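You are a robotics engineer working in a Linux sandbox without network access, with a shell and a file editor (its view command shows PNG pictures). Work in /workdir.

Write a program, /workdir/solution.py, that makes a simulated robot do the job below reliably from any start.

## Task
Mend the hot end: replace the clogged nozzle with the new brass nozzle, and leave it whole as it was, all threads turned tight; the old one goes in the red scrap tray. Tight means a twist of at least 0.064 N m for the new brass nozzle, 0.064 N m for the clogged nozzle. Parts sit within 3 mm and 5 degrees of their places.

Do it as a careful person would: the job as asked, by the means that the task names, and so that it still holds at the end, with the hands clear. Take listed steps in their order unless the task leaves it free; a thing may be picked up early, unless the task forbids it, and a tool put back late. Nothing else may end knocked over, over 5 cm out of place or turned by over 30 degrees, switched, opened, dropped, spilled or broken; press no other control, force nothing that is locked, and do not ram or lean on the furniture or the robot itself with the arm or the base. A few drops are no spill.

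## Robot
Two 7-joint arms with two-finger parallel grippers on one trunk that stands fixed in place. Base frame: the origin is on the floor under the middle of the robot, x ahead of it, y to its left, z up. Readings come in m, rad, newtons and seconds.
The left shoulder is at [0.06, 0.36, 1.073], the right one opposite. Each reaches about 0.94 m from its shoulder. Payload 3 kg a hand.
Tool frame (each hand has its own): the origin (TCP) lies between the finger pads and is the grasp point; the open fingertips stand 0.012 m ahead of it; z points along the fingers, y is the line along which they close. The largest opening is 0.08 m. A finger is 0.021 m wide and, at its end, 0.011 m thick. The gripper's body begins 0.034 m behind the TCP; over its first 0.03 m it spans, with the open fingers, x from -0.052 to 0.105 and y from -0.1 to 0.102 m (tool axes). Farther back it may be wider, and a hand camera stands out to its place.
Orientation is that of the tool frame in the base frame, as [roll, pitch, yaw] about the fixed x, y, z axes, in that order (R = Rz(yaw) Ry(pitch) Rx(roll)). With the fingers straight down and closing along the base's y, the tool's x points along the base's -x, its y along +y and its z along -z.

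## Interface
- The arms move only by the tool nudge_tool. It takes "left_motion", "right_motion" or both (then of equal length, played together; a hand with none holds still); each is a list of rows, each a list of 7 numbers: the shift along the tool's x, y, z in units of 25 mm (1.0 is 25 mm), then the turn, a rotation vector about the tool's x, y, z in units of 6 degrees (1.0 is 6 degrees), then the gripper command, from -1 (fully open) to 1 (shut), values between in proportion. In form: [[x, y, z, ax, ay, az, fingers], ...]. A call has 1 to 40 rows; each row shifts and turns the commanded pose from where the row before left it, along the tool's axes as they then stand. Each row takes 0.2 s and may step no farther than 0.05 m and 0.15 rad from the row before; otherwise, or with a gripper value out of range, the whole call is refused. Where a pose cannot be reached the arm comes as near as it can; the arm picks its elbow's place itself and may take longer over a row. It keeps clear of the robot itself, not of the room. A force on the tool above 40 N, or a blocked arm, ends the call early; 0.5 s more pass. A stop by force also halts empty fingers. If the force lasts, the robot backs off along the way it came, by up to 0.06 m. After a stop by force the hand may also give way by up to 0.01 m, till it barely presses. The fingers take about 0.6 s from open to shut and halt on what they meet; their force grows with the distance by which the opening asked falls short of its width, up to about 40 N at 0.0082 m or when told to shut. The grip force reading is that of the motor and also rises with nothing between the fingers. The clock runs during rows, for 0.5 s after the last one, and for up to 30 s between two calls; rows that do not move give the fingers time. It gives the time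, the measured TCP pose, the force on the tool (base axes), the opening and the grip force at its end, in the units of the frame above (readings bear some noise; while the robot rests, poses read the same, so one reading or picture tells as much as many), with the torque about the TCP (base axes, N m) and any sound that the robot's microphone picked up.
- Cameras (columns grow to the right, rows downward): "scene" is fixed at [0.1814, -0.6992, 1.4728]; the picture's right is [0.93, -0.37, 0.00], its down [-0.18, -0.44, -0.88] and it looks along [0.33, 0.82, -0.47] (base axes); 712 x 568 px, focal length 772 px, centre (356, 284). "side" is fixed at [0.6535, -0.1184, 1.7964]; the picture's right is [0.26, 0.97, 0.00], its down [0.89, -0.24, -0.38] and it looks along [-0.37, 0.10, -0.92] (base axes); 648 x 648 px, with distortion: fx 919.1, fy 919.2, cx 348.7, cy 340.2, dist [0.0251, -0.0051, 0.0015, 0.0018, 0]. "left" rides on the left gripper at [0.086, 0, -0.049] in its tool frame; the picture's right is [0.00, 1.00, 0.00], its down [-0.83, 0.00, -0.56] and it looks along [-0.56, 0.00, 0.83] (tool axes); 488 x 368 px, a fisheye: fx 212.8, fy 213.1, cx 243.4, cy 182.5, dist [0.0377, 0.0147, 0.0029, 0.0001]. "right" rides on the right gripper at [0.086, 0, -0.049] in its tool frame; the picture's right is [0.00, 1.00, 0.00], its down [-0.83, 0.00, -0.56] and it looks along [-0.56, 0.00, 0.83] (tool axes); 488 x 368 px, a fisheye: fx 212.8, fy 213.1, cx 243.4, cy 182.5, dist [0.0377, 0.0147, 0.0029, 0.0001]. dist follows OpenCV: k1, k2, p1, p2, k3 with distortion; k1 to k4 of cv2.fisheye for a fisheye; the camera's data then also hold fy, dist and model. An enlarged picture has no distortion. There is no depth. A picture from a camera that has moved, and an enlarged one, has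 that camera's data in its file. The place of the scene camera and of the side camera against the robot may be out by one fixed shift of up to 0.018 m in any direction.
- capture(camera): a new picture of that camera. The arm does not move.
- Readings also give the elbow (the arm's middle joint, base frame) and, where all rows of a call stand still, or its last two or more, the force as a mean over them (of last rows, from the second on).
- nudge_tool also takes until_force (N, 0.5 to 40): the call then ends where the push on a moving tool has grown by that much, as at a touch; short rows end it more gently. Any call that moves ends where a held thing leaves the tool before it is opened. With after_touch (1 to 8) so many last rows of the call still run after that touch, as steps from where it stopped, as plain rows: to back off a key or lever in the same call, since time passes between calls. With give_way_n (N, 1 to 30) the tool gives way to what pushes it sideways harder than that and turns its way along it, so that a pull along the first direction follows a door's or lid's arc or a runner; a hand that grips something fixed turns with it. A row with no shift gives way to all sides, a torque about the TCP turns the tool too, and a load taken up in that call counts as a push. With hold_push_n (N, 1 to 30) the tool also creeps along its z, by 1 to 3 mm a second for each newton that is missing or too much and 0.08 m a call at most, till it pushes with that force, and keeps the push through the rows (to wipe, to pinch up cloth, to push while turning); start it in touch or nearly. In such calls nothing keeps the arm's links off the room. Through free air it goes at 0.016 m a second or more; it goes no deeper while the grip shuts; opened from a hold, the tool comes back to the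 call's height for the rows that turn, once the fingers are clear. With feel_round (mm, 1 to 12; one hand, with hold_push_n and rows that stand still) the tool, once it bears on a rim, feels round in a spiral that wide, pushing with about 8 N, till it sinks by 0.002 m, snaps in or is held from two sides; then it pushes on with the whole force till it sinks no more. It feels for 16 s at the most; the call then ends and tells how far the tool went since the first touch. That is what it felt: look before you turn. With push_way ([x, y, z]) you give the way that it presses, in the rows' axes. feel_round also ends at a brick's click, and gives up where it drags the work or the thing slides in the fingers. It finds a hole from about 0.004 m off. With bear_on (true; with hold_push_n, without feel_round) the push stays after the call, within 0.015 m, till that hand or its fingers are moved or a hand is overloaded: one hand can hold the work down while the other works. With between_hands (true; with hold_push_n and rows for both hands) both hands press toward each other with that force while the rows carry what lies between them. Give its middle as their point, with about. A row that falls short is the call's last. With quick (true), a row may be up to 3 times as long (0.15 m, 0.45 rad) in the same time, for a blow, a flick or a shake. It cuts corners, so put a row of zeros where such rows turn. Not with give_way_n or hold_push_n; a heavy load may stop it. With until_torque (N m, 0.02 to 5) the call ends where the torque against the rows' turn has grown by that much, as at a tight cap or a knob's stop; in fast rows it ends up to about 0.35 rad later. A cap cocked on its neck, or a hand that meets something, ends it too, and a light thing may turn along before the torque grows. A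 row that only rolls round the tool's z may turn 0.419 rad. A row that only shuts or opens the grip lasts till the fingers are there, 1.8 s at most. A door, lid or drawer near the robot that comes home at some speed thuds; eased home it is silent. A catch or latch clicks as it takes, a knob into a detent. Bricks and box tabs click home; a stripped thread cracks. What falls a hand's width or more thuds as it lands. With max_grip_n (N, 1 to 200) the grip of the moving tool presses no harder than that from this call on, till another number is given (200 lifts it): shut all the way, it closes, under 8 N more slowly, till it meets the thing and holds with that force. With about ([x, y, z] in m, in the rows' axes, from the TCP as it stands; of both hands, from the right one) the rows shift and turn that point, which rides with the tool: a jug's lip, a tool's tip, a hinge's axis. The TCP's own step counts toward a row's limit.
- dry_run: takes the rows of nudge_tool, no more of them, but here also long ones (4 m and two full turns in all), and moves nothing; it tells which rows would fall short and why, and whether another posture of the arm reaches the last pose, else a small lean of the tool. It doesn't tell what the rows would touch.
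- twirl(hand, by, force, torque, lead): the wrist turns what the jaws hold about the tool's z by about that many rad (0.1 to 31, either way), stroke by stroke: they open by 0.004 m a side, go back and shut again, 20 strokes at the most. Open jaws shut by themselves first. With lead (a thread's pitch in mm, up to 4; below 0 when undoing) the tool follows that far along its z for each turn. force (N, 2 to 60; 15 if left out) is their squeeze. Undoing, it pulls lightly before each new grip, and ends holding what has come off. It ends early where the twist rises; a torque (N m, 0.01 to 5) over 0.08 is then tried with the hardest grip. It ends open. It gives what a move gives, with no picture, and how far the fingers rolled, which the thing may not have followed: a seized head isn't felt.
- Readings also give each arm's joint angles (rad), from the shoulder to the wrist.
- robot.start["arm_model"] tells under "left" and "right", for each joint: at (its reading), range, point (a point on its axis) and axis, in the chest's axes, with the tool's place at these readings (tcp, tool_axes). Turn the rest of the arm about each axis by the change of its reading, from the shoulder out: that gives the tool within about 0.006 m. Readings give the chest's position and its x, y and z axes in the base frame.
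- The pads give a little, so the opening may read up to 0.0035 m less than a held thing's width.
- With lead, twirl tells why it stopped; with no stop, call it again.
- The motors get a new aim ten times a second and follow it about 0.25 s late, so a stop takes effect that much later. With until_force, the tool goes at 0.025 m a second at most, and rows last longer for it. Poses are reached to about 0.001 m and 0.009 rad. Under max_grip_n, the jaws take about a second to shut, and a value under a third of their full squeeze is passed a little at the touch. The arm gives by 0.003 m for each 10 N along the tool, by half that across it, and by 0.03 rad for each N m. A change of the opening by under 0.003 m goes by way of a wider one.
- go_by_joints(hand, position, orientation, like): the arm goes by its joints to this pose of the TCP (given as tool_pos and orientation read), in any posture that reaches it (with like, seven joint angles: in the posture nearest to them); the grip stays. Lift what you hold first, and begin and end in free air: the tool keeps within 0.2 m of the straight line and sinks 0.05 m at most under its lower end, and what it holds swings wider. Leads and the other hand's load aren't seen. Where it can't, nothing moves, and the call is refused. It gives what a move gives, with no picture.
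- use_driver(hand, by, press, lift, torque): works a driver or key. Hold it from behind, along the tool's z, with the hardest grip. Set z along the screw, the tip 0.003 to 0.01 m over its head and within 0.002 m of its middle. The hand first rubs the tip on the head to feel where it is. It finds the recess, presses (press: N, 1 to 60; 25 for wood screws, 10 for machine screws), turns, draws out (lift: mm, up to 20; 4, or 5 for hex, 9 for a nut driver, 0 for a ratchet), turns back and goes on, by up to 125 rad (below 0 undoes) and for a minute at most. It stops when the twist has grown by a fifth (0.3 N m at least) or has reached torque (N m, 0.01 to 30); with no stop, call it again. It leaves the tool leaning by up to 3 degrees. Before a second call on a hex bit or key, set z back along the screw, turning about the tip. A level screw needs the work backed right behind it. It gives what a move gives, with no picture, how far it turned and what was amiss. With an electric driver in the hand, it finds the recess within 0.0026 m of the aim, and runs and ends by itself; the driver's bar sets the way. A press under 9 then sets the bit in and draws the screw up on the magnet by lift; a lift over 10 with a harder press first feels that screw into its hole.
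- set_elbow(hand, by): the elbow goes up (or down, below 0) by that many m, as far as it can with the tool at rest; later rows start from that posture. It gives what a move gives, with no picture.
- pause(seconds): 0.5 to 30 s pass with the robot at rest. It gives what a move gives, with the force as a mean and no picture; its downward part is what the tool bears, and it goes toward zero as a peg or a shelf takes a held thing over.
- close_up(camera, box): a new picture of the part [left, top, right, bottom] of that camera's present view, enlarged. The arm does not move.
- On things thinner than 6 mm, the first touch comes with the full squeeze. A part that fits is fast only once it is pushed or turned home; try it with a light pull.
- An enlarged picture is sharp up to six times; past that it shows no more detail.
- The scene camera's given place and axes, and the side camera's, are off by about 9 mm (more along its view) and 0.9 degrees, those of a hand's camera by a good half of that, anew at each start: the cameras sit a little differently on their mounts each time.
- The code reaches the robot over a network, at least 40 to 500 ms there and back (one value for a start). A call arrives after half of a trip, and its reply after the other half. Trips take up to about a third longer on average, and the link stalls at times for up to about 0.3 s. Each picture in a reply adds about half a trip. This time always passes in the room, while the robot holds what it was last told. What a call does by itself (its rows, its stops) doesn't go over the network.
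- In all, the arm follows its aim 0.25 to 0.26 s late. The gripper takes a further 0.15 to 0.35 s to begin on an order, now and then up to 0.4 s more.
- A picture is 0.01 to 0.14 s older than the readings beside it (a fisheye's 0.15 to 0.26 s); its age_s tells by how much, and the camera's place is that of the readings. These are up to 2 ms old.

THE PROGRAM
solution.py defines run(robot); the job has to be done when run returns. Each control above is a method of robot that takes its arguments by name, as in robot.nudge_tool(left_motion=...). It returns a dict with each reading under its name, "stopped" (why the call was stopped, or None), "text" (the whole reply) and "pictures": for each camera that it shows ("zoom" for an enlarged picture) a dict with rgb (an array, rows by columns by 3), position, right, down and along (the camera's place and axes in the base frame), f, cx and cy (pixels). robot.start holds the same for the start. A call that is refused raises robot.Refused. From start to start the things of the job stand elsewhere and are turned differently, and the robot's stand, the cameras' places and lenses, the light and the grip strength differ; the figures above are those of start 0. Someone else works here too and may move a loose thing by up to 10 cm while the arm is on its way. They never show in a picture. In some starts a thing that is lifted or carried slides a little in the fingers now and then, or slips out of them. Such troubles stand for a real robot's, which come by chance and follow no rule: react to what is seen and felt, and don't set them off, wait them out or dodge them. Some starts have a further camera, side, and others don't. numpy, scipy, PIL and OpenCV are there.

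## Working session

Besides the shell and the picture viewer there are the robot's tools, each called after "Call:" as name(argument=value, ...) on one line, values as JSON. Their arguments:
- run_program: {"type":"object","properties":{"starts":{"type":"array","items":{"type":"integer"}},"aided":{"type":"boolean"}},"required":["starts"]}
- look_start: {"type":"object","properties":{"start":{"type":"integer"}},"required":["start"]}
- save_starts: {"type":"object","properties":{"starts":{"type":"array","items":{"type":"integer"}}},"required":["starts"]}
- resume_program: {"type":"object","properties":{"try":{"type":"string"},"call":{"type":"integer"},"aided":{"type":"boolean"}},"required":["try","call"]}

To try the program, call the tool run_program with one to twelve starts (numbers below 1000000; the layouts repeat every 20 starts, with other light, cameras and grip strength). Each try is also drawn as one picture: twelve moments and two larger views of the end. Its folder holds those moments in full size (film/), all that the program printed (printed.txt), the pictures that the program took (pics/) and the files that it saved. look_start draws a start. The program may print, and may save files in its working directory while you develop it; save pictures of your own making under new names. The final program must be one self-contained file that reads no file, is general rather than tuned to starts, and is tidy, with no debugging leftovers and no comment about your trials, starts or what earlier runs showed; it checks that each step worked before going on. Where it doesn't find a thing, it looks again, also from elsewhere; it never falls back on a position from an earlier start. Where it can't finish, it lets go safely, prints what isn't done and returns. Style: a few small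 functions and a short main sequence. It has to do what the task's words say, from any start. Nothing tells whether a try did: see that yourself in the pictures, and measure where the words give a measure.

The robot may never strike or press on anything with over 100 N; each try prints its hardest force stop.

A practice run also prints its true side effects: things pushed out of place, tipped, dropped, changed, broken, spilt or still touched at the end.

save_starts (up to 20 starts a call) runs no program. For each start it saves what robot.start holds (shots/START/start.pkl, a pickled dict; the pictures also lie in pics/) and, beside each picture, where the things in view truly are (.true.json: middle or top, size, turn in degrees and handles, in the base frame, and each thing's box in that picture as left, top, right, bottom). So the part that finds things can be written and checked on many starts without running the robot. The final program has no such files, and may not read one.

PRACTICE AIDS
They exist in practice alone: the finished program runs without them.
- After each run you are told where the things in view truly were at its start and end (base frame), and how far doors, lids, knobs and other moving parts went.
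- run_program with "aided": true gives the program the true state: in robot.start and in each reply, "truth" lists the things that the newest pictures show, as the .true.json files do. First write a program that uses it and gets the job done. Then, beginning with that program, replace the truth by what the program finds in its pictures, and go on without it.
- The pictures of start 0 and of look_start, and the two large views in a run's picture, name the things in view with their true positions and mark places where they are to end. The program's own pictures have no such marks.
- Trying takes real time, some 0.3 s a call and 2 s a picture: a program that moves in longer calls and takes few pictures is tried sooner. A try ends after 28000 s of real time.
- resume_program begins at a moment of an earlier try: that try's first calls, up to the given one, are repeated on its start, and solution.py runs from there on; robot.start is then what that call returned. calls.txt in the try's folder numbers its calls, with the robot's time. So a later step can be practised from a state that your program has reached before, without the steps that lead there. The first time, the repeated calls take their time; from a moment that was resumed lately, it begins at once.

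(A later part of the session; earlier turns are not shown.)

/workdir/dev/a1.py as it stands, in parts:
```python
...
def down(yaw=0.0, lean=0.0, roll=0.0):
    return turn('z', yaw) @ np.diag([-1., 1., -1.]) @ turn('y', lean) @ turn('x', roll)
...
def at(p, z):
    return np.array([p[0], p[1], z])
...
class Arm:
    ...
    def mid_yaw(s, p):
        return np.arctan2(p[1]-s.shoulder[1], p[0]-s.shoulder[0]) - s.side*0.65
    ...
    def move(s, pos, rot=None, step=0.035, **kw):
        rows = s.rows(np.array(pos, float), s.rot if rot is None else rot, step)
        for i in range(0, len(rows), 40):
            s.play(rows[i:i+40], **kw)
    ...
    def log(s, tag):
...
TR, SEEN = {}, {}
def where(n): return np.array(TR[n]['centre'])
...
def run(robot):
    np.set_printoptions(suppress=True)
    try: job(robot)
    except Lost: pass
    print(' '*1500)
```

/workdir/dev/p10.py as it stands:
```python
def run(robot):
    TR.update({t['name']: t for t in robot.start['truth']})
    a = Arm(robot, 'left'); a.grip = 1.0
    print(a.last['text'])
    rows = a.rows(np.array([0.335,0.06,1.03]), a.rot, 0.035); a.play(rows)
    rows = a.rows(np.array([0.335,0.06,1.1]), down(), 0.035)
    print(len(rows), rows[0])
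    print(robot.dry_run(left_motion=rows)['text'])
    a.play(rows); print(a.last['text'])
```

View /workdir/m.png

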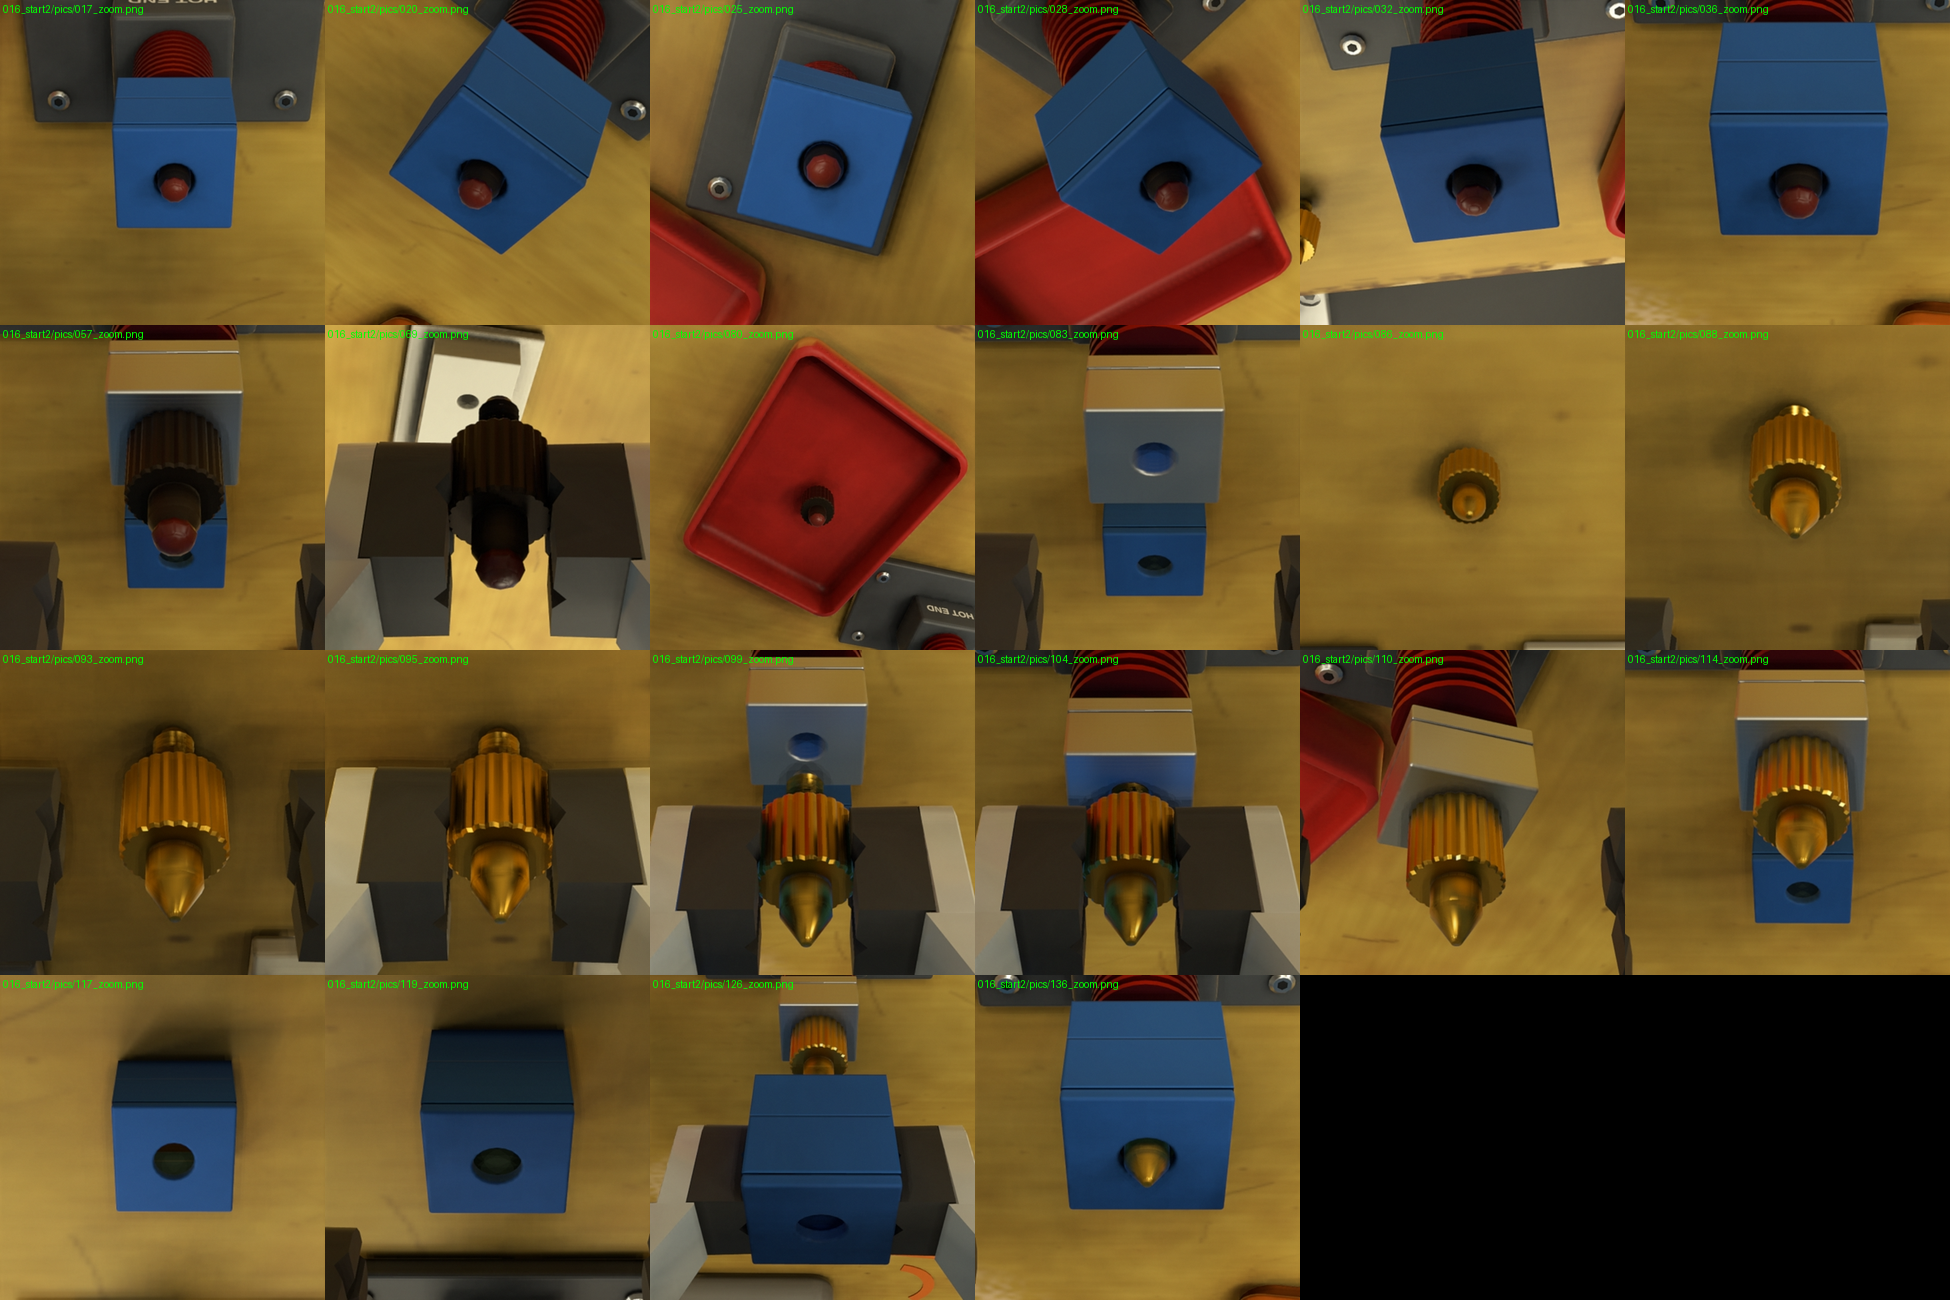

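```bash
cd /workdir; cat runs/016_start2/pics/007_left.json; echo; cat runs/016_start2/pics/008_zoom.json; echo; cat runs/016_start2/pics/020_zoom.json; echo; sed -n 1,24p runs/016_start2/calls.txt | cut -c1-250; python3 - <<'E'
import json
for s in range(20):
    T={}
    import glob
    for f in glob.glob(f'shots/{s}/pics/*.true.json'):
        for t in json.load(open(f))['things']: T[t['name']]=t
    H=T['silicone sock']['centre']; 
    n=T.get('new brass nozzle'); r=T.get('red scrap tray')
    print(s,H[:2],'noz',[round(a-b,3) for a,b in zip(n['centre'][:2],H)] if n else None, n and n['centre'][2],'tray',[round(a-b,3) for a,b in zip(r['centre'][:2],H)],r['yaw'])
E
```

```text
{"position": [0.2982, 0.1094, 1.2097], "right": [-0.0006, 1.0, 0.0004], "down": [0.8264, 0.0003, 0.5631], "along": [0.5631, 0.0007, -0.8264], "f": 212.8, "cx": 243.4, "cy": 182.5, "fy": 213.1, "dist": [0.0377, 0.0147, 0.0029, 0.0001], "model": "fisheye", "age_s": 0.202}
{"position": [0.2981, 0.1095, 1.2098], "right": [-0.0004, 1.0, 0.0009], "down": [0.8266, -0.0001, 0.5628], "along": [0.5628, 0.0009, -0.8266], "f": 227.2, "cx": 487.0, "cy": 487.0, "age_s": 0.2}
{"position": [0.2974, 0.0869, 1.0698], "right": [-0.5323, 0.7934, -0.2952], "down": [0.5966, 0.599, 0.5342], "along": [0.6006, 0.1083, -0.7922], "f": 1102.6, "cx": 251.4, "cy": 109.6, "age_s": 0.196}
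1 0.9 s nudge_tool
2 4.2 s nudge_tool
3 6.8 s nudge_tool
4 7.1 s capture
5 8.8 s nudge_tool
6 9.1 s capture
7 9.5 s close_up
8 10.0 s close_up
9 10.4 s close_up
10 10.9 s close_up
11 11.4 s close_up
12 11.8 s close_up
13 13.4 s nudge_tool
14 14.6 s nudge_tool
15 14.9 s close_up
16 17.2 s nudge_tool
17 18.4 s nudge_tool
18 18.7 s close_up
19 23.5 s nudge_tool
20 24.7 s nudge_tool
21 25.0 s close_up
22 28.4 s nudge_tool
23 29.7 s nudge_tool
24 30.0 s close_up
0 [0.485, 0.01] noz [-0.075, -0.094] 0.913 tray [0.0, -0.15] -90.0Traceback (most recent call last):
  File "<stdin>", line 9, in <module>
TypeError: 'NoneType' object is not subscriptable
```

```bash
cd /workdir; cat > dev/data.py <<'E'
import json, glob, numpy as np
from PIL import Image
def truth(s):
    T={}
    for f in glob.glob(f'/workdir/shots/{s%20}/pics/*.true.json'):
        for t in json.load(open(f))['things']: T[t['name']]=t
    return T
def load(f):
    p=json.load(open(f[:-4]+'.json'))
    for k in ('position','right','down','along'): p[k]=np.array(p[k])
    p['rgb']=np.array(Image.open(f).convert('RGB')); p['file']=f
    return p
def pics(run):
    return [load(f) for f in sorted(glob.glob(f'/workdir/runs/{run}/pics/*.png')) if '/000_' not in f]
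RUNS=[f'016_start{s}' for s in (1,2,4,5,6,7,8,9,10,11,12,13)]+[f'012_start{s}' for s in (1,2,3,19)]
def num(run): return int(run.split('start')[1])
E
python3 - <<'E'
import sys; sys.path.insert(0,'dev')
from data import *
for s in range(20):
    T=truth(s)
    H=T['silicone sock']['centre']; 
    n=T.get('new brass nozzle'); r=T.get('red scrap tray')
    print(s,H[:2],'noz',[round(a-b,3) for a,b in zip(n['centre'][:2],H)] if n else None, n and n['centre'][2],'tray',r and [round(a-b,3) for a,b in zip(r['centre'][:2],H)],r and r['yaw'])
for r in RUNS: print(r, len(pics(r)))
E
```

```text
0 [0.485, 0.01] noz [-0.075, -0.094] 0.913 tray [0.0, -0.15] -90.0
1 [0.335, 0.06] noz [-0.061, -0.024] 0.913 tray None None
2 [0.385, 0.11] noz [-0.086, 0.071] 0.913 tray [-0.059, -0.079] 160.0
3 [0.435, 0.06] noz [-0.056, 0.189] 0.913 tray [0.0, -0.15] -90.0
4 [0.485, -0.04] noz [-0.063, 0.127] 0.913 tray [0.0, -0.15] -90.0
5 [0.435, 0.11] noz [0.087, 0.184] 0.913 tray [0.0, -0.15] -90.0
6 [0.435, -0.04] noz [-0.057, 0.143] 0.913 tray [0.0, -0.15] -90.0
7 [0.335, 0.06] noz [-0.083, -0.024] 0.913 tray None None
8 [0.385, -0.04] noz [0.004, -0.138] 0.913 tray [0.083, -0.014] -178.0
9 [0.385, -0.04] noz [-0.097, 0.067] 0.913 tray [0.095, -0.012] -69.0
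10 [0.335, 0.06] noz [-0.096, 0.029] 0.913 tray [0.075, 0.083] 105.0
11 [0.335, 0.01] noz [-0.05, 0.068] 0.913 tray [0.018, -0.097] -85.0
12 [0.285, -0.04] noz [-0.066, 0.057] 0.913 tray None None
13 [0.335, -0.09] noz [0.09, -0.017] 0.913 tray [0.077, 0.102] 100.0
14 [0.335, 0.01] noz [0.142, -0.002] 0.913 tray None None
15 [0.385, 0.06] noz [-0.043, 0.22] 0.913 tray [0.088, 0.024] -4.0
16 [0.485, -0.04] noz [0.049, 0.088] 0.913 tray [0.069, -0.06] -108.0
17 [0.335, 0.01] noz [-0.072, 0.033] 0.913 tray None None
18 [0.385, 0.06] noz [0.074, 0.068] 0.913 tray [0.086, -0.049] 47.0
19 [0.435, 0.06] noz [0.021, -0.034] 0.919 tray [0.0, -0.15] -90.0
016_start1 32
016_start2 32
016_start4 32
016_start5 32
016_start6 32
016_start7 32
016_start8 32
016_start9 32
016_start10 32
016_start11 32
016_start12 32
016_start13 32
012_start1 26
012_start2 26
012_start3 32
012_start19 32
```

```bash
cd /workdir; cat > dev/v1.py <<'E'
import numpy as np, cv2, itertools
from scipy.spatial.transform import Rotation as Rot
from scipy.optimize import least_squares
from data import *
class View:
    def __init__(s, pic, offset=np.zeros(6)):
        s.pic, s.rgb = pic, pic['rgb']
        axes = np.array([pic['right'], pic['down'], pic['along']]).T
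        s.pos = pic['position'] + axes @ offset[:3]
        s.axes = axes @ Rot.from_rotvec(offset[3:]).as_matrix()
        s.f = np.array([pic['f'], pic.get('fy', pic['f'])]); s.c = np.array([pic['cx'], pic['cy']])
        s.k = pic['dist'] if pic.get('model') == 'fisheye' else None
    def project(s, P):
        d = (np.asarray(P) - s.pos) @ s.axes
        if s.k is None: return s.c + s.f*d[..., :2]/d[..., 2:]
        r = np.maximum(np.linalg.norm(d[..., :2], axis=-1, keepdims=True), 1e-9); th = np.arctan2(r, d[..., 2:])
        return s.c + s.f*d[..., :2]/r*th*np.polyval([*s.k[::-1], 1], th**2)
def blue(rgb):
    im = cv2.GaussianBlur(rgb.astype(np.float32), (0,0), 1.0)
    return (im[...,2]-im[...,0])/(im[...,2]+im[...,0]+10)
def outline(mask, near):
    cs,_ = cv2.findContours(mask.astype(np.uint8), cv2.RETR_EXTERNAL, cv2.CHAIN_APPROX_NONE)
    c = max(cs, key=cv2.contourArea)[:,0].astype(float)
    h,w = mask.shape
    c = c[(c[:,0]>1)&(c[:,1]>1)&(c[:,0]<w-2)&(c[:,1]<h-2)]
    return c[::max(1,len(c)//150)]
def outside(points, corners):
    hull = corners[cv2.convexHull(corners.astype(np.float32), returnPoints=False)[:,0]]
    e = np.roll(hull,-1,0)-hull
    n = np.stack([e[:,1], -e[:,0]],1)/np.linalg.norm(e,axis=1,keepdims=True)
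    return (points@n.T-(hull*n).sum(1)).max(1)
C = np.array(list(itertools.product((-.5,.5),repeat=3)))
def box(x, size):
    return x[:3] + (C*size) @ Rot.from_euler('z', x[3]).as_matrix().T
if __name__=='__main__':
  np.set_printoptions(suppress=True, precision=2, linewidth=160)
  for run in RUNS:
    ps = pics(run); T = truth(num(run)); H = np.array(T['silicone sock']['centre'])
    cal = ps[8:14]
    out = [outline(blue(p['rgb'])>0.2, None) for p in cal]
    def res(x, free):
        size = np.array([x[10],x[10],x[11]]) if free else np.array([.0258,.0258,.024])
        r = [outside(o, View(p, x[4:10]).project(box(x, size))) for p,o in zip(cal,out)]
        return np.concatenate(r+[x[4:7]/0.005*2, x[7:10]/0.01*2, (x[10:]-[.026,.024])/.002])
    for free in (True, False):
        x0 = np.r_[H+[.003,-.004,.005],0.05,np.zeros(6),.026,.024]
        r = least_squares(res, x0, loss='soft_l1', x_scale=[.001]*3+[.01]+[.001]*3+[.01]*3+[.001]*2, args=(free,))
        r = least_squares(res, r.x, loss='cauchy', x_scale=[.001]*3+[.01]+[.001]*3+[.01]*3+[.001]*2, args=(free,))
        x=r.x
        print(run, 'err', (x[:3]-H)*1000, 'yaw %.2f'%np.degrees(x[3]), 'off', x[4:7]*1000, np.degrees(x[7:10]), 'size', x[10:]*1000, 'med %.2f'%np.median(np.abs(r.fun)), r.nfev)
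E
cd dev; time python3 v1.py
```

```text
016_start1 err [-0.4  -0.69 -0.26] yaw -2.92 off [-2.76  1.41 -1.02] [ 0.22 -2.06  2.18] size [25.69 23.64] med 0.69 10
016_start1 err [-0.4  -0.68 -0.29] yaw -3.32 off [-2.1   0.75 -1.95] [-0.01 -2.3   2.56] size [26. 24.] med 0.74 19
016_start2 err [-0.15 -0.64  0.25] yaw 0.85 off [-1.57  0.43 -2.51] [-0.59 -0.1  -0.6 ] size [25.44 23.47] med 0.64 11
016_start2 err [-0.12 -0.66  0.14] yaw 0.23 off [-0.71 -1.23 -4.28] [-1.15 -0.43 -0.12] size [26. 24.] med 0.82 17
016_start4 err [ 0.33 -0.46 -0.34] yaw -1.29 off [-2.23 -2.61  3.52] [-0.25 -0.87  1.1 ] size [25.52 23.43] med 0.58 6
016_start4 err [ 0.36 -0.48 -0.38] yaw -0.30 off [-3.76 -3.68  2.01] [-0.62 -0.33  0.24] size [26. 24.] med 0.81 7
016_start5 err [ 0.24  0.23 -0.31] yaw 0.52 off [ 3.77 -2.05 -6.76] [-0.45 -0.15 -0.45] size [25.6  23.57] med 0.46 7
016_start5 err [ 0.24  0.24 -0.25] yaw 0.81 off [ 3.3  -3.13 -8.12] [-0.83  0.02 -0.71] size [26. 24.] med 0.58 7
016_start6 err [0.28 0.48 0.23] yaw 0.84 off [-0.01  2.61 -2.29] [-0.47 -0.08 -0.9 ] size [25.87 23.77] med 0.53 7
016_start6 err [0.27 0.5  0.24] yaw 0.89 off [-0.03  2.71 -2.38] [-0.43 -0.07 -0.92] size [26. 24.] med 0.56 6
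016_start7 err [0.5  0.79 0.29] yaw -0.23 off [ 4.38 -3.86  6.83] [ 0.08 -0.18 -0.12] size [25.62 23.68] med 0.49 6
016_start7 err [0.52 0.8  0.29] yaw -0.42 off [ 4.73 -4.75  5.94] [-0.26 -0.3   0.03] size [26. 24.] med 0.63 6
016_start8 err [ 0.25  0.36 -0.71] yaw -0.55 off [-1.06  2.31  2.91] [-0.42 -0.41  0.78] size [25.69 23.65] med 0.70 10
016_start8 err [ 0.25  0.36 -0.65] yaw -0.15 off [-1.63  1.79  2.02] [-0.64 -0.19  0.45] size [26. 24.] med 0.74 8
016_start9 err [-0.    0.4  -0.61] yaw -0.12 off [-1.14  1.31 -8.03] [0.31 0.52 0.14] size [25.52 23.46] med 0.50 7
016_start9 err [ 0.01  0.39 -0.59] yaw -0.07 off [-1.14 -0.02 -9.89] [-0.15  0.52  0.12] size [26. 24.] med 0.60 7
016_start10 err [-0.74 -0.34  0.66] yaw -0.68 off [ 0.46 -1.12  2.71] [ 0.43 -0.31 -0.01] size [25.47 23.46] med 0.51 6
016_start10 err [-0.77 -0.34  0.69] yaw -0.49 off [ 0.29 -2.35  0.88] [-0.02 -0.24 -0.14] size [26. 24.] med 0.69 7
016_start11 err [-0.45  0.95  0.86] yaw -0.99 off [ 3.08 -0.62 -0.1 ] [ 0.08 -0.16  1.27] size [25.54 23.48] med 0.52 7
016_start11 err [-0.44  0.97  0.91] yaw -0.84 off [ 2.96 -1.82 -1.74] [-0.36 -0.1   1.14] size [26. 24.] med 0.65 7
016_start12 err [-0.73 -0.38 -0.27] yaw 0.02 off [ 1.52  1.77 -6.23] [0.46 0.66 0.07] size [25.95 23.8 ] med 0.49 6
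016_start12 err [-0.71 -0.37 -0.35] yaw -0.07 off [ 1.62  1.99 -5.89] [0.54 0.63 0.13] size [26. 24.] med 0.50 7
016_start13 err [ 0.21  0.22 -0.1 ] yaw 0.96 off [ 1.7   7.43 -5.06] [ 0.08  0.38 -1.31] size [25.63 23.52] med 0.44 10
016_start13 err [ 0.2   0.22 -0.15] yaw 0.92 off [ 1.75  6.78 -6.25] [-0.16  0.36 -1.33] size [26. 24.] med 0.61 6
012_start1 err [-0.39 -0.56  0.52] yaw -1.39 off [-5.25  2.91 -0.54] [ 0.56 -1.04  0.96] size [25.47 23.51] med 0.78 10
012_start1 err [-0.36 -0.6   0.38] yaw -2.01 off [-4.36  1.23 -2.31] [-0.01 -1.39  1.59] size [26. 24.] med 0.93 16
012_start2 err [-0.14 -0.58  0.34] yaw -1.34 off [ 1.09  0.21 -3.25] [-0.67 -1.02  1.12] size [25.59 23.59] med 0.80 10
012_start2 err [-0.15 -0.57  0.36] yaw -1.39 off [ 1.38 -0.81 -4.7 ] [-1.04 -1.12  1.23] size [26. 24.] med 0.83 9
012_start3 err [ 0.47 -1.05  0.18] yaw -1.60 off [-2.29 -0.08  3.37] [-0.   -0.53  1.52] size [25.73 23.65] med 0.65 7
012_start3 err [ 0.48 -1.05  0.21] yaw -1.68 off [-2.19 -0.66  2.67] [-0.23 -0.55  1.6 ] size [26. 24.] med 0.68 6
012_start19 err [0.14 0.59 0.21] yaw -1.38 off [ 1.67 -0.67  3.66] [-0.65 -1.27  1.  ] size [25.66 23.52] med 0.51 7
012_start19 err [0.14 0.6  0.22] yaw -0.94 off [ 1.04 -1.58  2.59] [-1.   -1.01  0.65] size [26. 24.] med 0.71 9
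real	0m17.094s
user	0m29.759s
sys	0m0.248s
```

```bash
cd /workdir/dev; cat > t1.py <<'E'
from data import *
import cv2
tiles=[]
for run in RUNS[:12]+RUNS[14:]:
    ps=pics(run); p=ps[20]; im=p['rgb'][130:360,130:360]
    f=cv2.GaussianBlur(im.astype(np.float32),(0,0),1.5)+4
    L=np.log(f)
    a=L[...,0]-L[...,2]; b=L[...,0]-L[...,1]
    sh=lambda x,k:np.repeat(np.clip(128+(x-np.median(x))*k,0,255).astype(np.uint8)[...,None],3,2)
    tiles.append(np.vstack([im,sh(a,150),sh(b,500)]))
    print(run, np.median(im.reshape(-1,3),0), np.median(im[95:135,95:135].reshape(-1,3),0))
W=np.vstack([np.hstack(tiles[:7]),np.hstack(tiles[7:14])])
Image.fromarray(W).save('../m.png')
E
python3 t1.py
```

```text
016_start1 [132.  98.  37.] [106.  73.  25.]
016_start2 [137. 105.  39.] [62. 40.  2.]
016_start4 [157. 120.  46.] [122.  73.   9.]
016_start5 [143. 113.  43.] [121.  74.   7.]
016_start6 [110.  84.  31.] [114.  70.   1.]
016_start7 [111.  84.  32.] [93. 56.  3.]
016_start8 [167. 124.  47.] [156.  89.   2.]
016_start9 [235. 193.  78.] [151.  90.   6.]
016_start10 [132. 102.  39.] [104.  61.   2.]
016_start11 [135. 100.  37.] [113.  66.   4.]
016_start12 [133. 101.  39.] [63. 40.  3.]
016_start13 [152. 113.  42.] [137.  77.   1.]
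012_start3 [126.  96.  40.] [84. 62. 10.]
012_start19 [82. 75. 36.] [59. 41.  5.]
```

View /workdir/m.png

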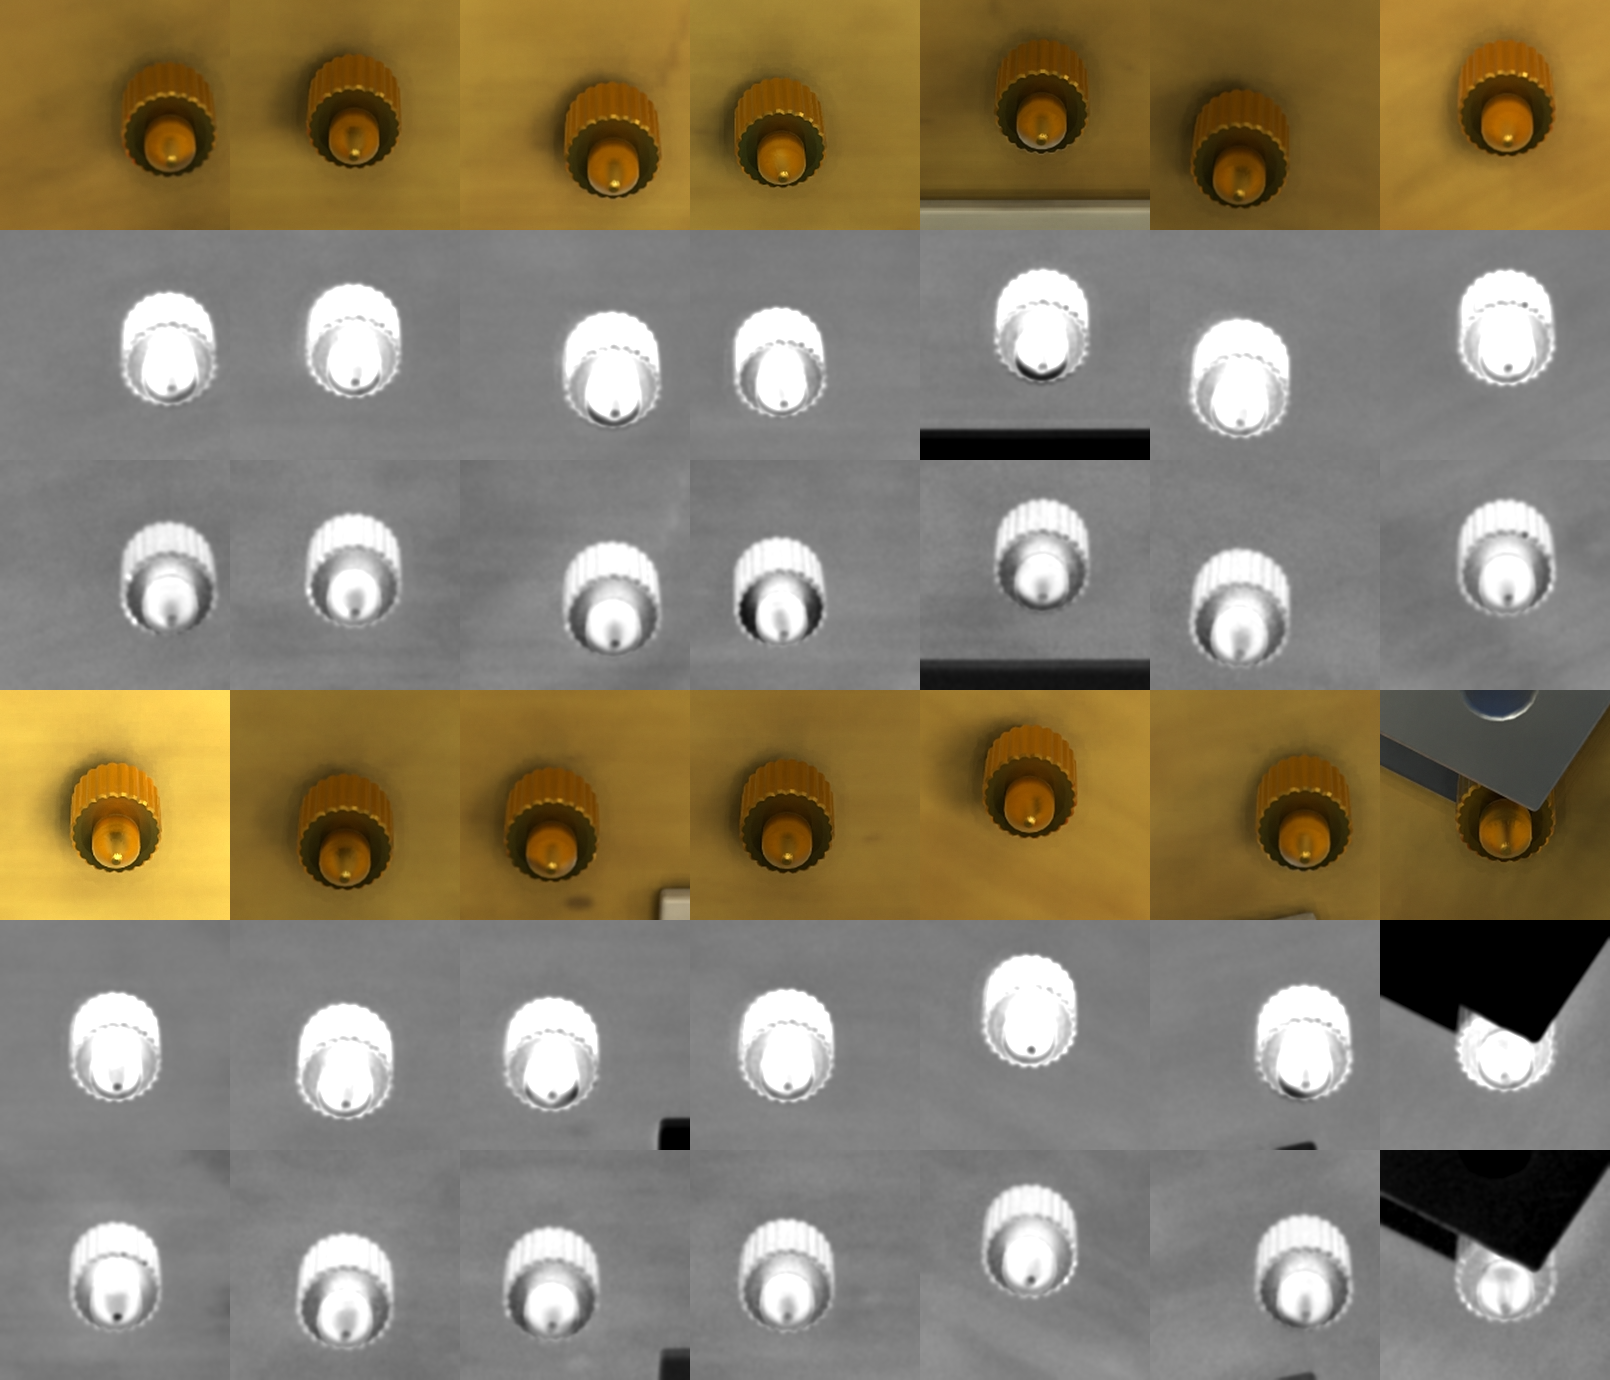

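```bash
cd /workdir/dev; cat > t2.py <<'E'
from data import *
import cv2
tiles=[]
for run in ['016_start1','016_start9','016_start5','012_start19']:
    ps=pics(run); row=[]
    for p in (ps[0],ps[1],ps[4],ps[6]):
        im=p['rgb']
        f=cv2.GaussianBlur(im.astype(np.float32),(0,0),0.8)+6
        L=np.log(f); a=L[...,1]-L[...,2]
        wood=(a>.6)&(L[...,0]-L[...,1]>.1)&(L[...,0]-L[...,1]<.4)
        g=np.clip(100+(a-np.median(a[wood]))*250,0,255).astype(np.uint8)
        row.append(g[:368])
    tiles.append(np.hstack(row))
Image.fromarray(np.vstack(tiles)).save('../m.png')
E
python3 t2.py
```

```text
(no output)
```

View /workdir/m.png

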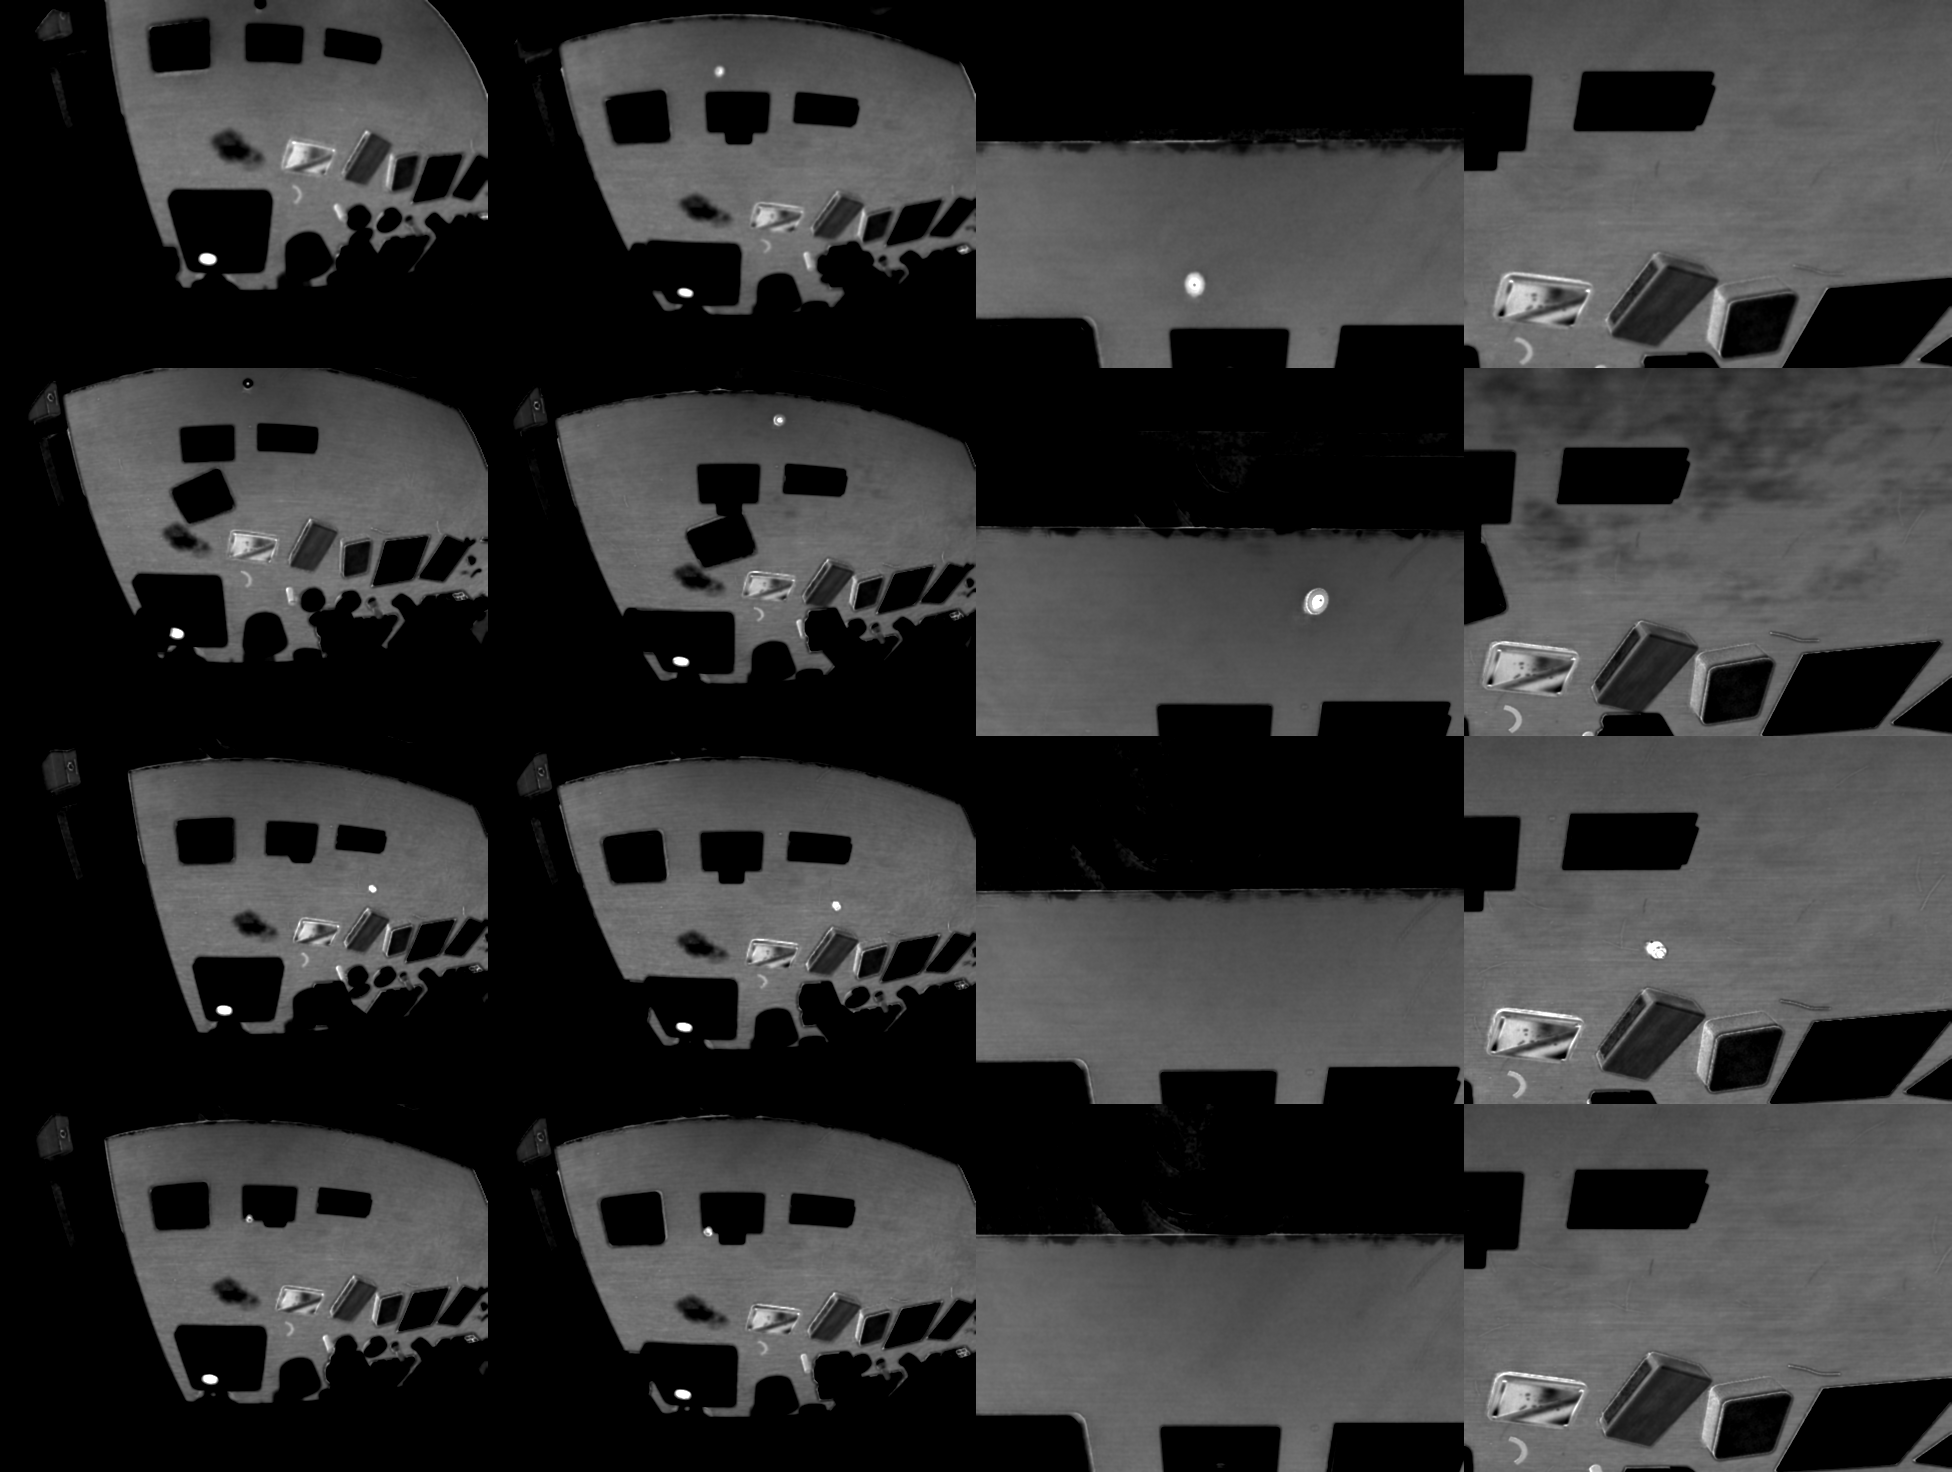

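```bash
cd /workdir; echo S7; grep -n -B4 -A7 "MOVED" runs/016_start7/printed.txt | cut -c1-230 | head -24; echo S1; grep -B6 -A6 "LOST" runs/016_start1/printed.txt | cut -c1-260; echo S4; grep "in-hand" runs/016_start4/printed.txt | cut -c1-110 | sed -n '1,5p;24,36p'; grep -l dry_run dev/*.py runs/*/solution.py | head -3; grep -rh -i -m3 "fall short\|falls short\|would" runs/00*/printed.txt | cut -c1-400 | head
```

```text
S7
102- 355.5 nudge [0.335  0.0592 1.0308] w 0.0449 gf 0.1 
103- 361.1 nudge [0.4239 0.0599 1.031 ] w 0.0449 gf 0.1 
104- 361.1 zoom [0.4239 0.0599 1.031 ] w 0.0449 gf 0.1 
105- 362.6 nudge [0.4247 0.0604 0.9537] w 0.0449 gf 0.1 
106:   !!! MOVED silicone sock [0.424 0.06  0.912] -> {'name': 'silicone sock', 'centre': [0.448, 0.056, 0.912], 'size': [0.026, 0.026, 0.024], 'yaw': 89.0, 'tilt': 1, 'foot_top_z': [0.9, 0.925]}
107- 362.6 zoom [0.4247 0.0604 0.9537] w 0.0449 gf 0.1 
108:   !!! MOVED silicone sock [0.448 0.056 0.912] -> {'name': 'silicone sock', 'centre': [0.482, 0.051, 0.912], 'size': [0.026, 0.026, 0.024], 'yaw': 100.0, 'tilt': 0, 'foot_top_z': [0.9, 0.924]}
109- 363.7 nudge [0.4242 0.0598 0.9188] w 0.0449 gf 0.0 
110:   !!! MOVED silicone sock [0.482 0.051 0.912] -> {'name': 'silicone sock', 'centre': [0.495, 0.049, 0.912], 'size': [0.026, 0.026, 0.024], 'yaw': 103.0, 'tilt': 0, 'foot_top_z': [0.9, 0.924]}
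111- 366.8 nudge [0.4239 0.06   0.9187] w 0.0 gf 33.7 
112- 368.4 nudge [0.4233 0.0617 1.0282] w 0.0 gf 34.2 in-hand [ 71.1  13.1 116.5] tilt 0 
113- 374.0 nudge [0.3363 0.0581 1.0305] w 0.0 gf 33.7 in-hand [-158.9   -8.9  118.2] tilt 0 
114- 374.9 nudge [0.3347 0.0602 1.0145] w 0.0 gf 33.5 in-hand [-160.3  -10.5  102.5] tilt 0 
115- 379.0 nudge [0.3334 0.0602 1.1198] w 0.0 gf 33.9 in-hand [-160.8  -10.5  208.5] tilt 0 
116- 379.0 cap [0.3334 0.0602 1.1198] w 0.0 gf 33.9 in-hand [-160.8  -10.5  208.5] tilt 0 
117-LOST silicone sock {'name': 'silicone sock', 'centre': [0.495, 0.049, 0.912], 'size': [0.026, 0.026, 0.024], 'yaw': 103.0, 'tilt': 0, 'foot_top_z': [0.9, 0.924]}
S1
 355.1 nudge [0.4261 0.0597 0.9192] w 0.0258 gf 22.6 
 356.6 nudge [0.4255 0.0607 1.0301] w 0.0258 gf 22.5 in-hand [-0.5 -0.3  7.1] tilt 0 
 358.6 nudge [0.4051 0.0608 1.0299] w 0.0001 gf 14.1 in-hand [  8.8   8.8 118. ] tilt 0 heard: thud | stopped in row 8 (left hand): the held thing left the tool
 363.0 nudge [0.3351 0.0601 1.015 ] w 0.0001 gf 13.8 in-hand [-83.1  -0.3 102.8] tilt 0 
 367.0 nudge [0.3349 0.0601 1.1201] w 0.0001 gf 14.7 in-hand [-83.1   0.3 208.1] tilt 0 
 367.0 cap [0.3349 0.0601 1.1201] w 0.0001 gf 14.7 in-hand [-83.1   0.3 208.1] tilt 0 
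LOST silicone sock {'name': 'silicone sock', 'centre': [0.418, 0.06, 0.912], 'size': [0.026, 0.026, 0.024], 'yaw': 104.0, 'tilt': 0, 'foot_top_z': [0.9, 0.924]}
 367.0 zoom [0.3349 0.0601 1.1201] w 0.0001 gf 14.7 in-hand [-83.1   0.3 208.1] tilt 0 
                                                                                                                                                                                                                                                                    
S4
  46.9 nudge [ 0.4846 -0.0412  1.0295] w 0.0258 gf 20.0 in-hand [-0.4  0.2  6.5] tilt 0 
  52.6 nudge [ 0.5749 -0.0404  1.0283] w 0.0258 gf 19.8 in-hand [0.1 0.6 6.3] tilt 1 
  53.9 nudge [ 0.5747 -0.0389  0.9304] w 0.0258 gf 19.4 in-hand [-0.7  0.1  6.4] tilt 0 
  55.4 nudge [ 0.5758 -0.04    0.9186] w 0.0258 gf 18.8 in-hand [0.2 0.  6.6] tilt 0 stopped in row 1 (right h
  57.1 nudge [ 0.5759 -0.0399  0.9186] w 0.0447 gf 0.1 in-hand [0.1 0.1 6.6] tilt 0 
 219.8 nudge [ 0.4833 -0.0394  0.9956] w 0.0128 gf 22.1 in-hand [ 0.3  0.4 11.6] tilt 0 
 220.7 nudge [ 0.4853 -0.0406  0.9957] w 0.0128 gf 21.9 in-hand [ 0.3 -0.4 10.7] tilt 0 
 221.6 nudge [ 0.4846 -0.0391  0.9955] w 0.0128 gf 22.1 in-hand [ 0.6  0.1 11.5] tilt 0 
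 222.7 nudge [ 0.4858 -0.0397  0.9955] w 0.0128 gf 22.1 in-hand [ 0.8 -0.4 11.5] tilt 1 
 227.9 nudge [ 0.4853 -0.04    0.9908] w 0.0128 gf 22.2 in-hand [ 0.3 -0.1 10.8] tilt 0 the right tool went si
 227.9 zoom [ 0.4853 -0.04    0.9908] w 0.0128 gf 22.2 in-hand [ 0.3 -0.1 10.8] tilt 0 
 289.5 twirl [ 0.485  -0.0404  0.988 ] w 0.0215 gf 0.2 in-hand [ 0.3  0.1 11. ] tilt 0 fingers rolled: 16.755 
 359.9 twirl [ 0.485  -0.0401  0.9875] w 0.0215 gf 0.1 in-hand [-0.   0.  11.5] tilt 0 fingers rolled: 10.908 
 383.0 nudge [ 0.5763 -0.0422  1.0284] w 0.0256 gf 23.9 in-hand [-1.3 -0.2  6.4] tilt 0 
 388.6 nudge [ 0.4857 -0.0383  1.0333] w 0.0256 gf 24.3 in-hand [-1.3  0.3  6.3] tilt 0 
 389.5 nudge [ 0.486  -0.0406  1.0149] w 0.0256 gf 23.8 in-hand [-1.  -0.4  5.9] tilt 1 
 389.5 zoom [ 0.486  -0.0406  1.0149] w 0.0256 gf 23.8 in-hand [-1.   0.6  5.9] tilt 1 
 390.6 nudge [ 0.4827 -0.0406  1.0047] w 0.0256 gf 24.2 in-hand [-1.3 -0.3  8.7] tilt 1 
dev/p10.py
runs/013_start1/solution.py
runs/014_start1/solution.py
```

```bash
cd /workdir; grep -n -B3 -A6 dry_run dev/p10.py | head -40; cut -c1-700 runs/013_start1/printed.txt | head -12; cut -c1-900 runs/014_start1/printed.txt | head -30; grep -h "out of reach" runs/016_start5/printed.txt | head -3 | cut -c1-400; cat dev/base.py | head -5
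```

```text
5-    rows = a.rows(np.array([0.335,0.06,1.03]), a.rot, 0.035); a.play(rows)
6-    rows = a.rows(np.array([0.335,0.06,1.1]), down(), 0.035)
7-    print(len(rows), rows[0])
8:    print(robot.dry_run(left_motion=rows)['text'])
9-    a.play(rows); print(a.last['text'])
Traceback (most recent call last):
  File "solution.py", line 184, in run
    a = Arm(robot, 'left'); a.grip = 1.0
  File "solution.py", line 29, in __init__
    s.shoulder = np.array([0.06, 0.36*s.side, 1.073]); s.lens = robot.start['pictures'][hand]
                                                                ~~~~~~~~~~~~~~~~~~~~~~~^^^^^^
KeyError: 'left'
time: 185.6
left_tool_pos: [0.3351, 0.06, 0.9945]
left_orientation: [3.136, 0.008, -1.556]
left_ft_force: [-0.6, 0.0, -0.6]
left_wrist_torque: [0.03, 0.02, -0.01]
left_gripper_width: 0.0127
left_gripper_force: 23.0
left_joint angles: [-0.126, -0.524, 0.953, 2.594, 0.522, 0.949, 2.016]
left_elbow: [-0.0483, 0.2816, 1.3711]
right_tool_pos: [0.4197, -0.4597, 1.2998]
right_orientation: [3.141, 0.0, -3.141]
right_ft_force: [-0.5, -1.3, 0.5]
right_wrist_torque: [0.0, -0.04, 0.04]
right_gripper_width: 0.0801
right_gripper_force: 0.0
right_joint angles: [-0.04, -0.539, -0.157, 2.004, -0.08, 1.672, -0.183]
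right_elbow: [-0.0329, -0.3711, 1.3877]
chest position: [-0.0, 0.0, 1.0731]
chest axes: [[1.0, 0.0, 0.0], [0.0, 1.0, 0.0001], [0.0, -0.0001, 1.0]]
fingers rolled: -9.425
strokes: 4
stopped: it has come off its thread and is still held
 186.6 nudge [0.3349 0.0604 1.0293] w 0.0123 gf 45.8 
37 [-0.0002540174512603505, 0.0004017644256683613, -0.07643225414176089, -0.0090670164766891, 0.010205830310133744, -1.21257444517169, 1.0]
left hand would fall short: row 6, 7, 8, 9, 10, 11, 12, 13, 14, 15, 16, 17, 18, 19, 20, 21, 22, 23, 24, 25, 26, 27, 28, 29, 30, 31, 32, 33, 34, 35, 36, 37 (row 6: joint 7 at its end (1 is at the shoulder); short by 0.002 m and 0.122 rad; another posture of the arm reaches the last pose)
 188.5 nudge [0.3354 0.0597 1.0382] w 0.0123 gf 46.1 
   !!! MOVED clogged nozzle [0.335 0.061 1.02 ] -> {'name': 'clogged nozzle', 'centre': [0.335, 0.06, 1.029], 'size': [0.014, 0.014, 0.027], 'yaw': -24.0, 'tilt': 0, 'foot_top_z': [1.015, 1.042]}
time: 188.5
left_tool_pos: [0.3354, 0.0597, 1.0382]
left_orientation: [3.137, 0.011, -0.957]
 207.2 nudge [0.5171 0.2813 1.0284] w 0.0303 gf 0.0 right hand out of reach, approached as far as the arm can: row 6 (row 6: the arm is stretched; short by 0.015 m and 0.0 rad)
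 217.7 nudge [0.5214 0.2921 0.9681] w 0.0126 gf 26.1 in-hand [-0.6 -0.1  8.1] tilt 0 right hand out of reach, approached as far as the arm can: row 2 (row 2: the arm is stretched; short by 0.009 m and 0.0 rad)
import numpy as np, cv2, pickle
from scipy.spatial.transform import Rotation as Rot

def down(yaw=0.0, lean=0.0):
    """Fingers down; yaw turns about base z; lean turns about the tool's y."""
```

```bash
cd /workdir; sed '/^def job/,$d' dev/a1.py > dev/base2.py; cat > dev/p12.py <<'E'
def run(robot):
    for t in robot.start['truth']: TR[t['name']] = t
    H = at(where('silicone sock'), 0)
    a = Arm(robot, 'left'); b = Arm(robot, 'right'); a.log = b.log = lambda t: None
    b.move(at(b.pos, 1.3)); b.move([0.42, 0.46*b.side, 1.3], down()); a.last = b.last
    a.move(at(H, 1.06), down())
    m = a.mid_yaw(H); first = True
    import time; t0 = time.time()
    for z, leans in ((0.985, (-90,-60,-35,0,35,60,90)), (0.92, (-20,0,35))):
      for lean in leans:
        line = ''
        for dy in np.arange(-2.8, 2.9, 0.4):
            rows = a.rows(at(H, z), down(m+dy, np.radians(lean)), 0.035)
            r = robot.dry_run(left_motion=rows[:40])
            t = r['text']
            if first and 'short' not in t: print(r.keys(), t); first = False
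            k = re.search(r'\(row \d+: ([^;(]*)', t)
            line += ('ok' if 'short' not in t else k.group(1).replace('joint ', 'j')[:2] if k else '??').ljust(3)
        print(z, str(lean).rjust(4), line)
    print(time.time()-t0, robot.pause(seconds=0.5)['time'])
E
cat dev/base2.py dev/p12.py > solution.py
```

```text
(no output)
```

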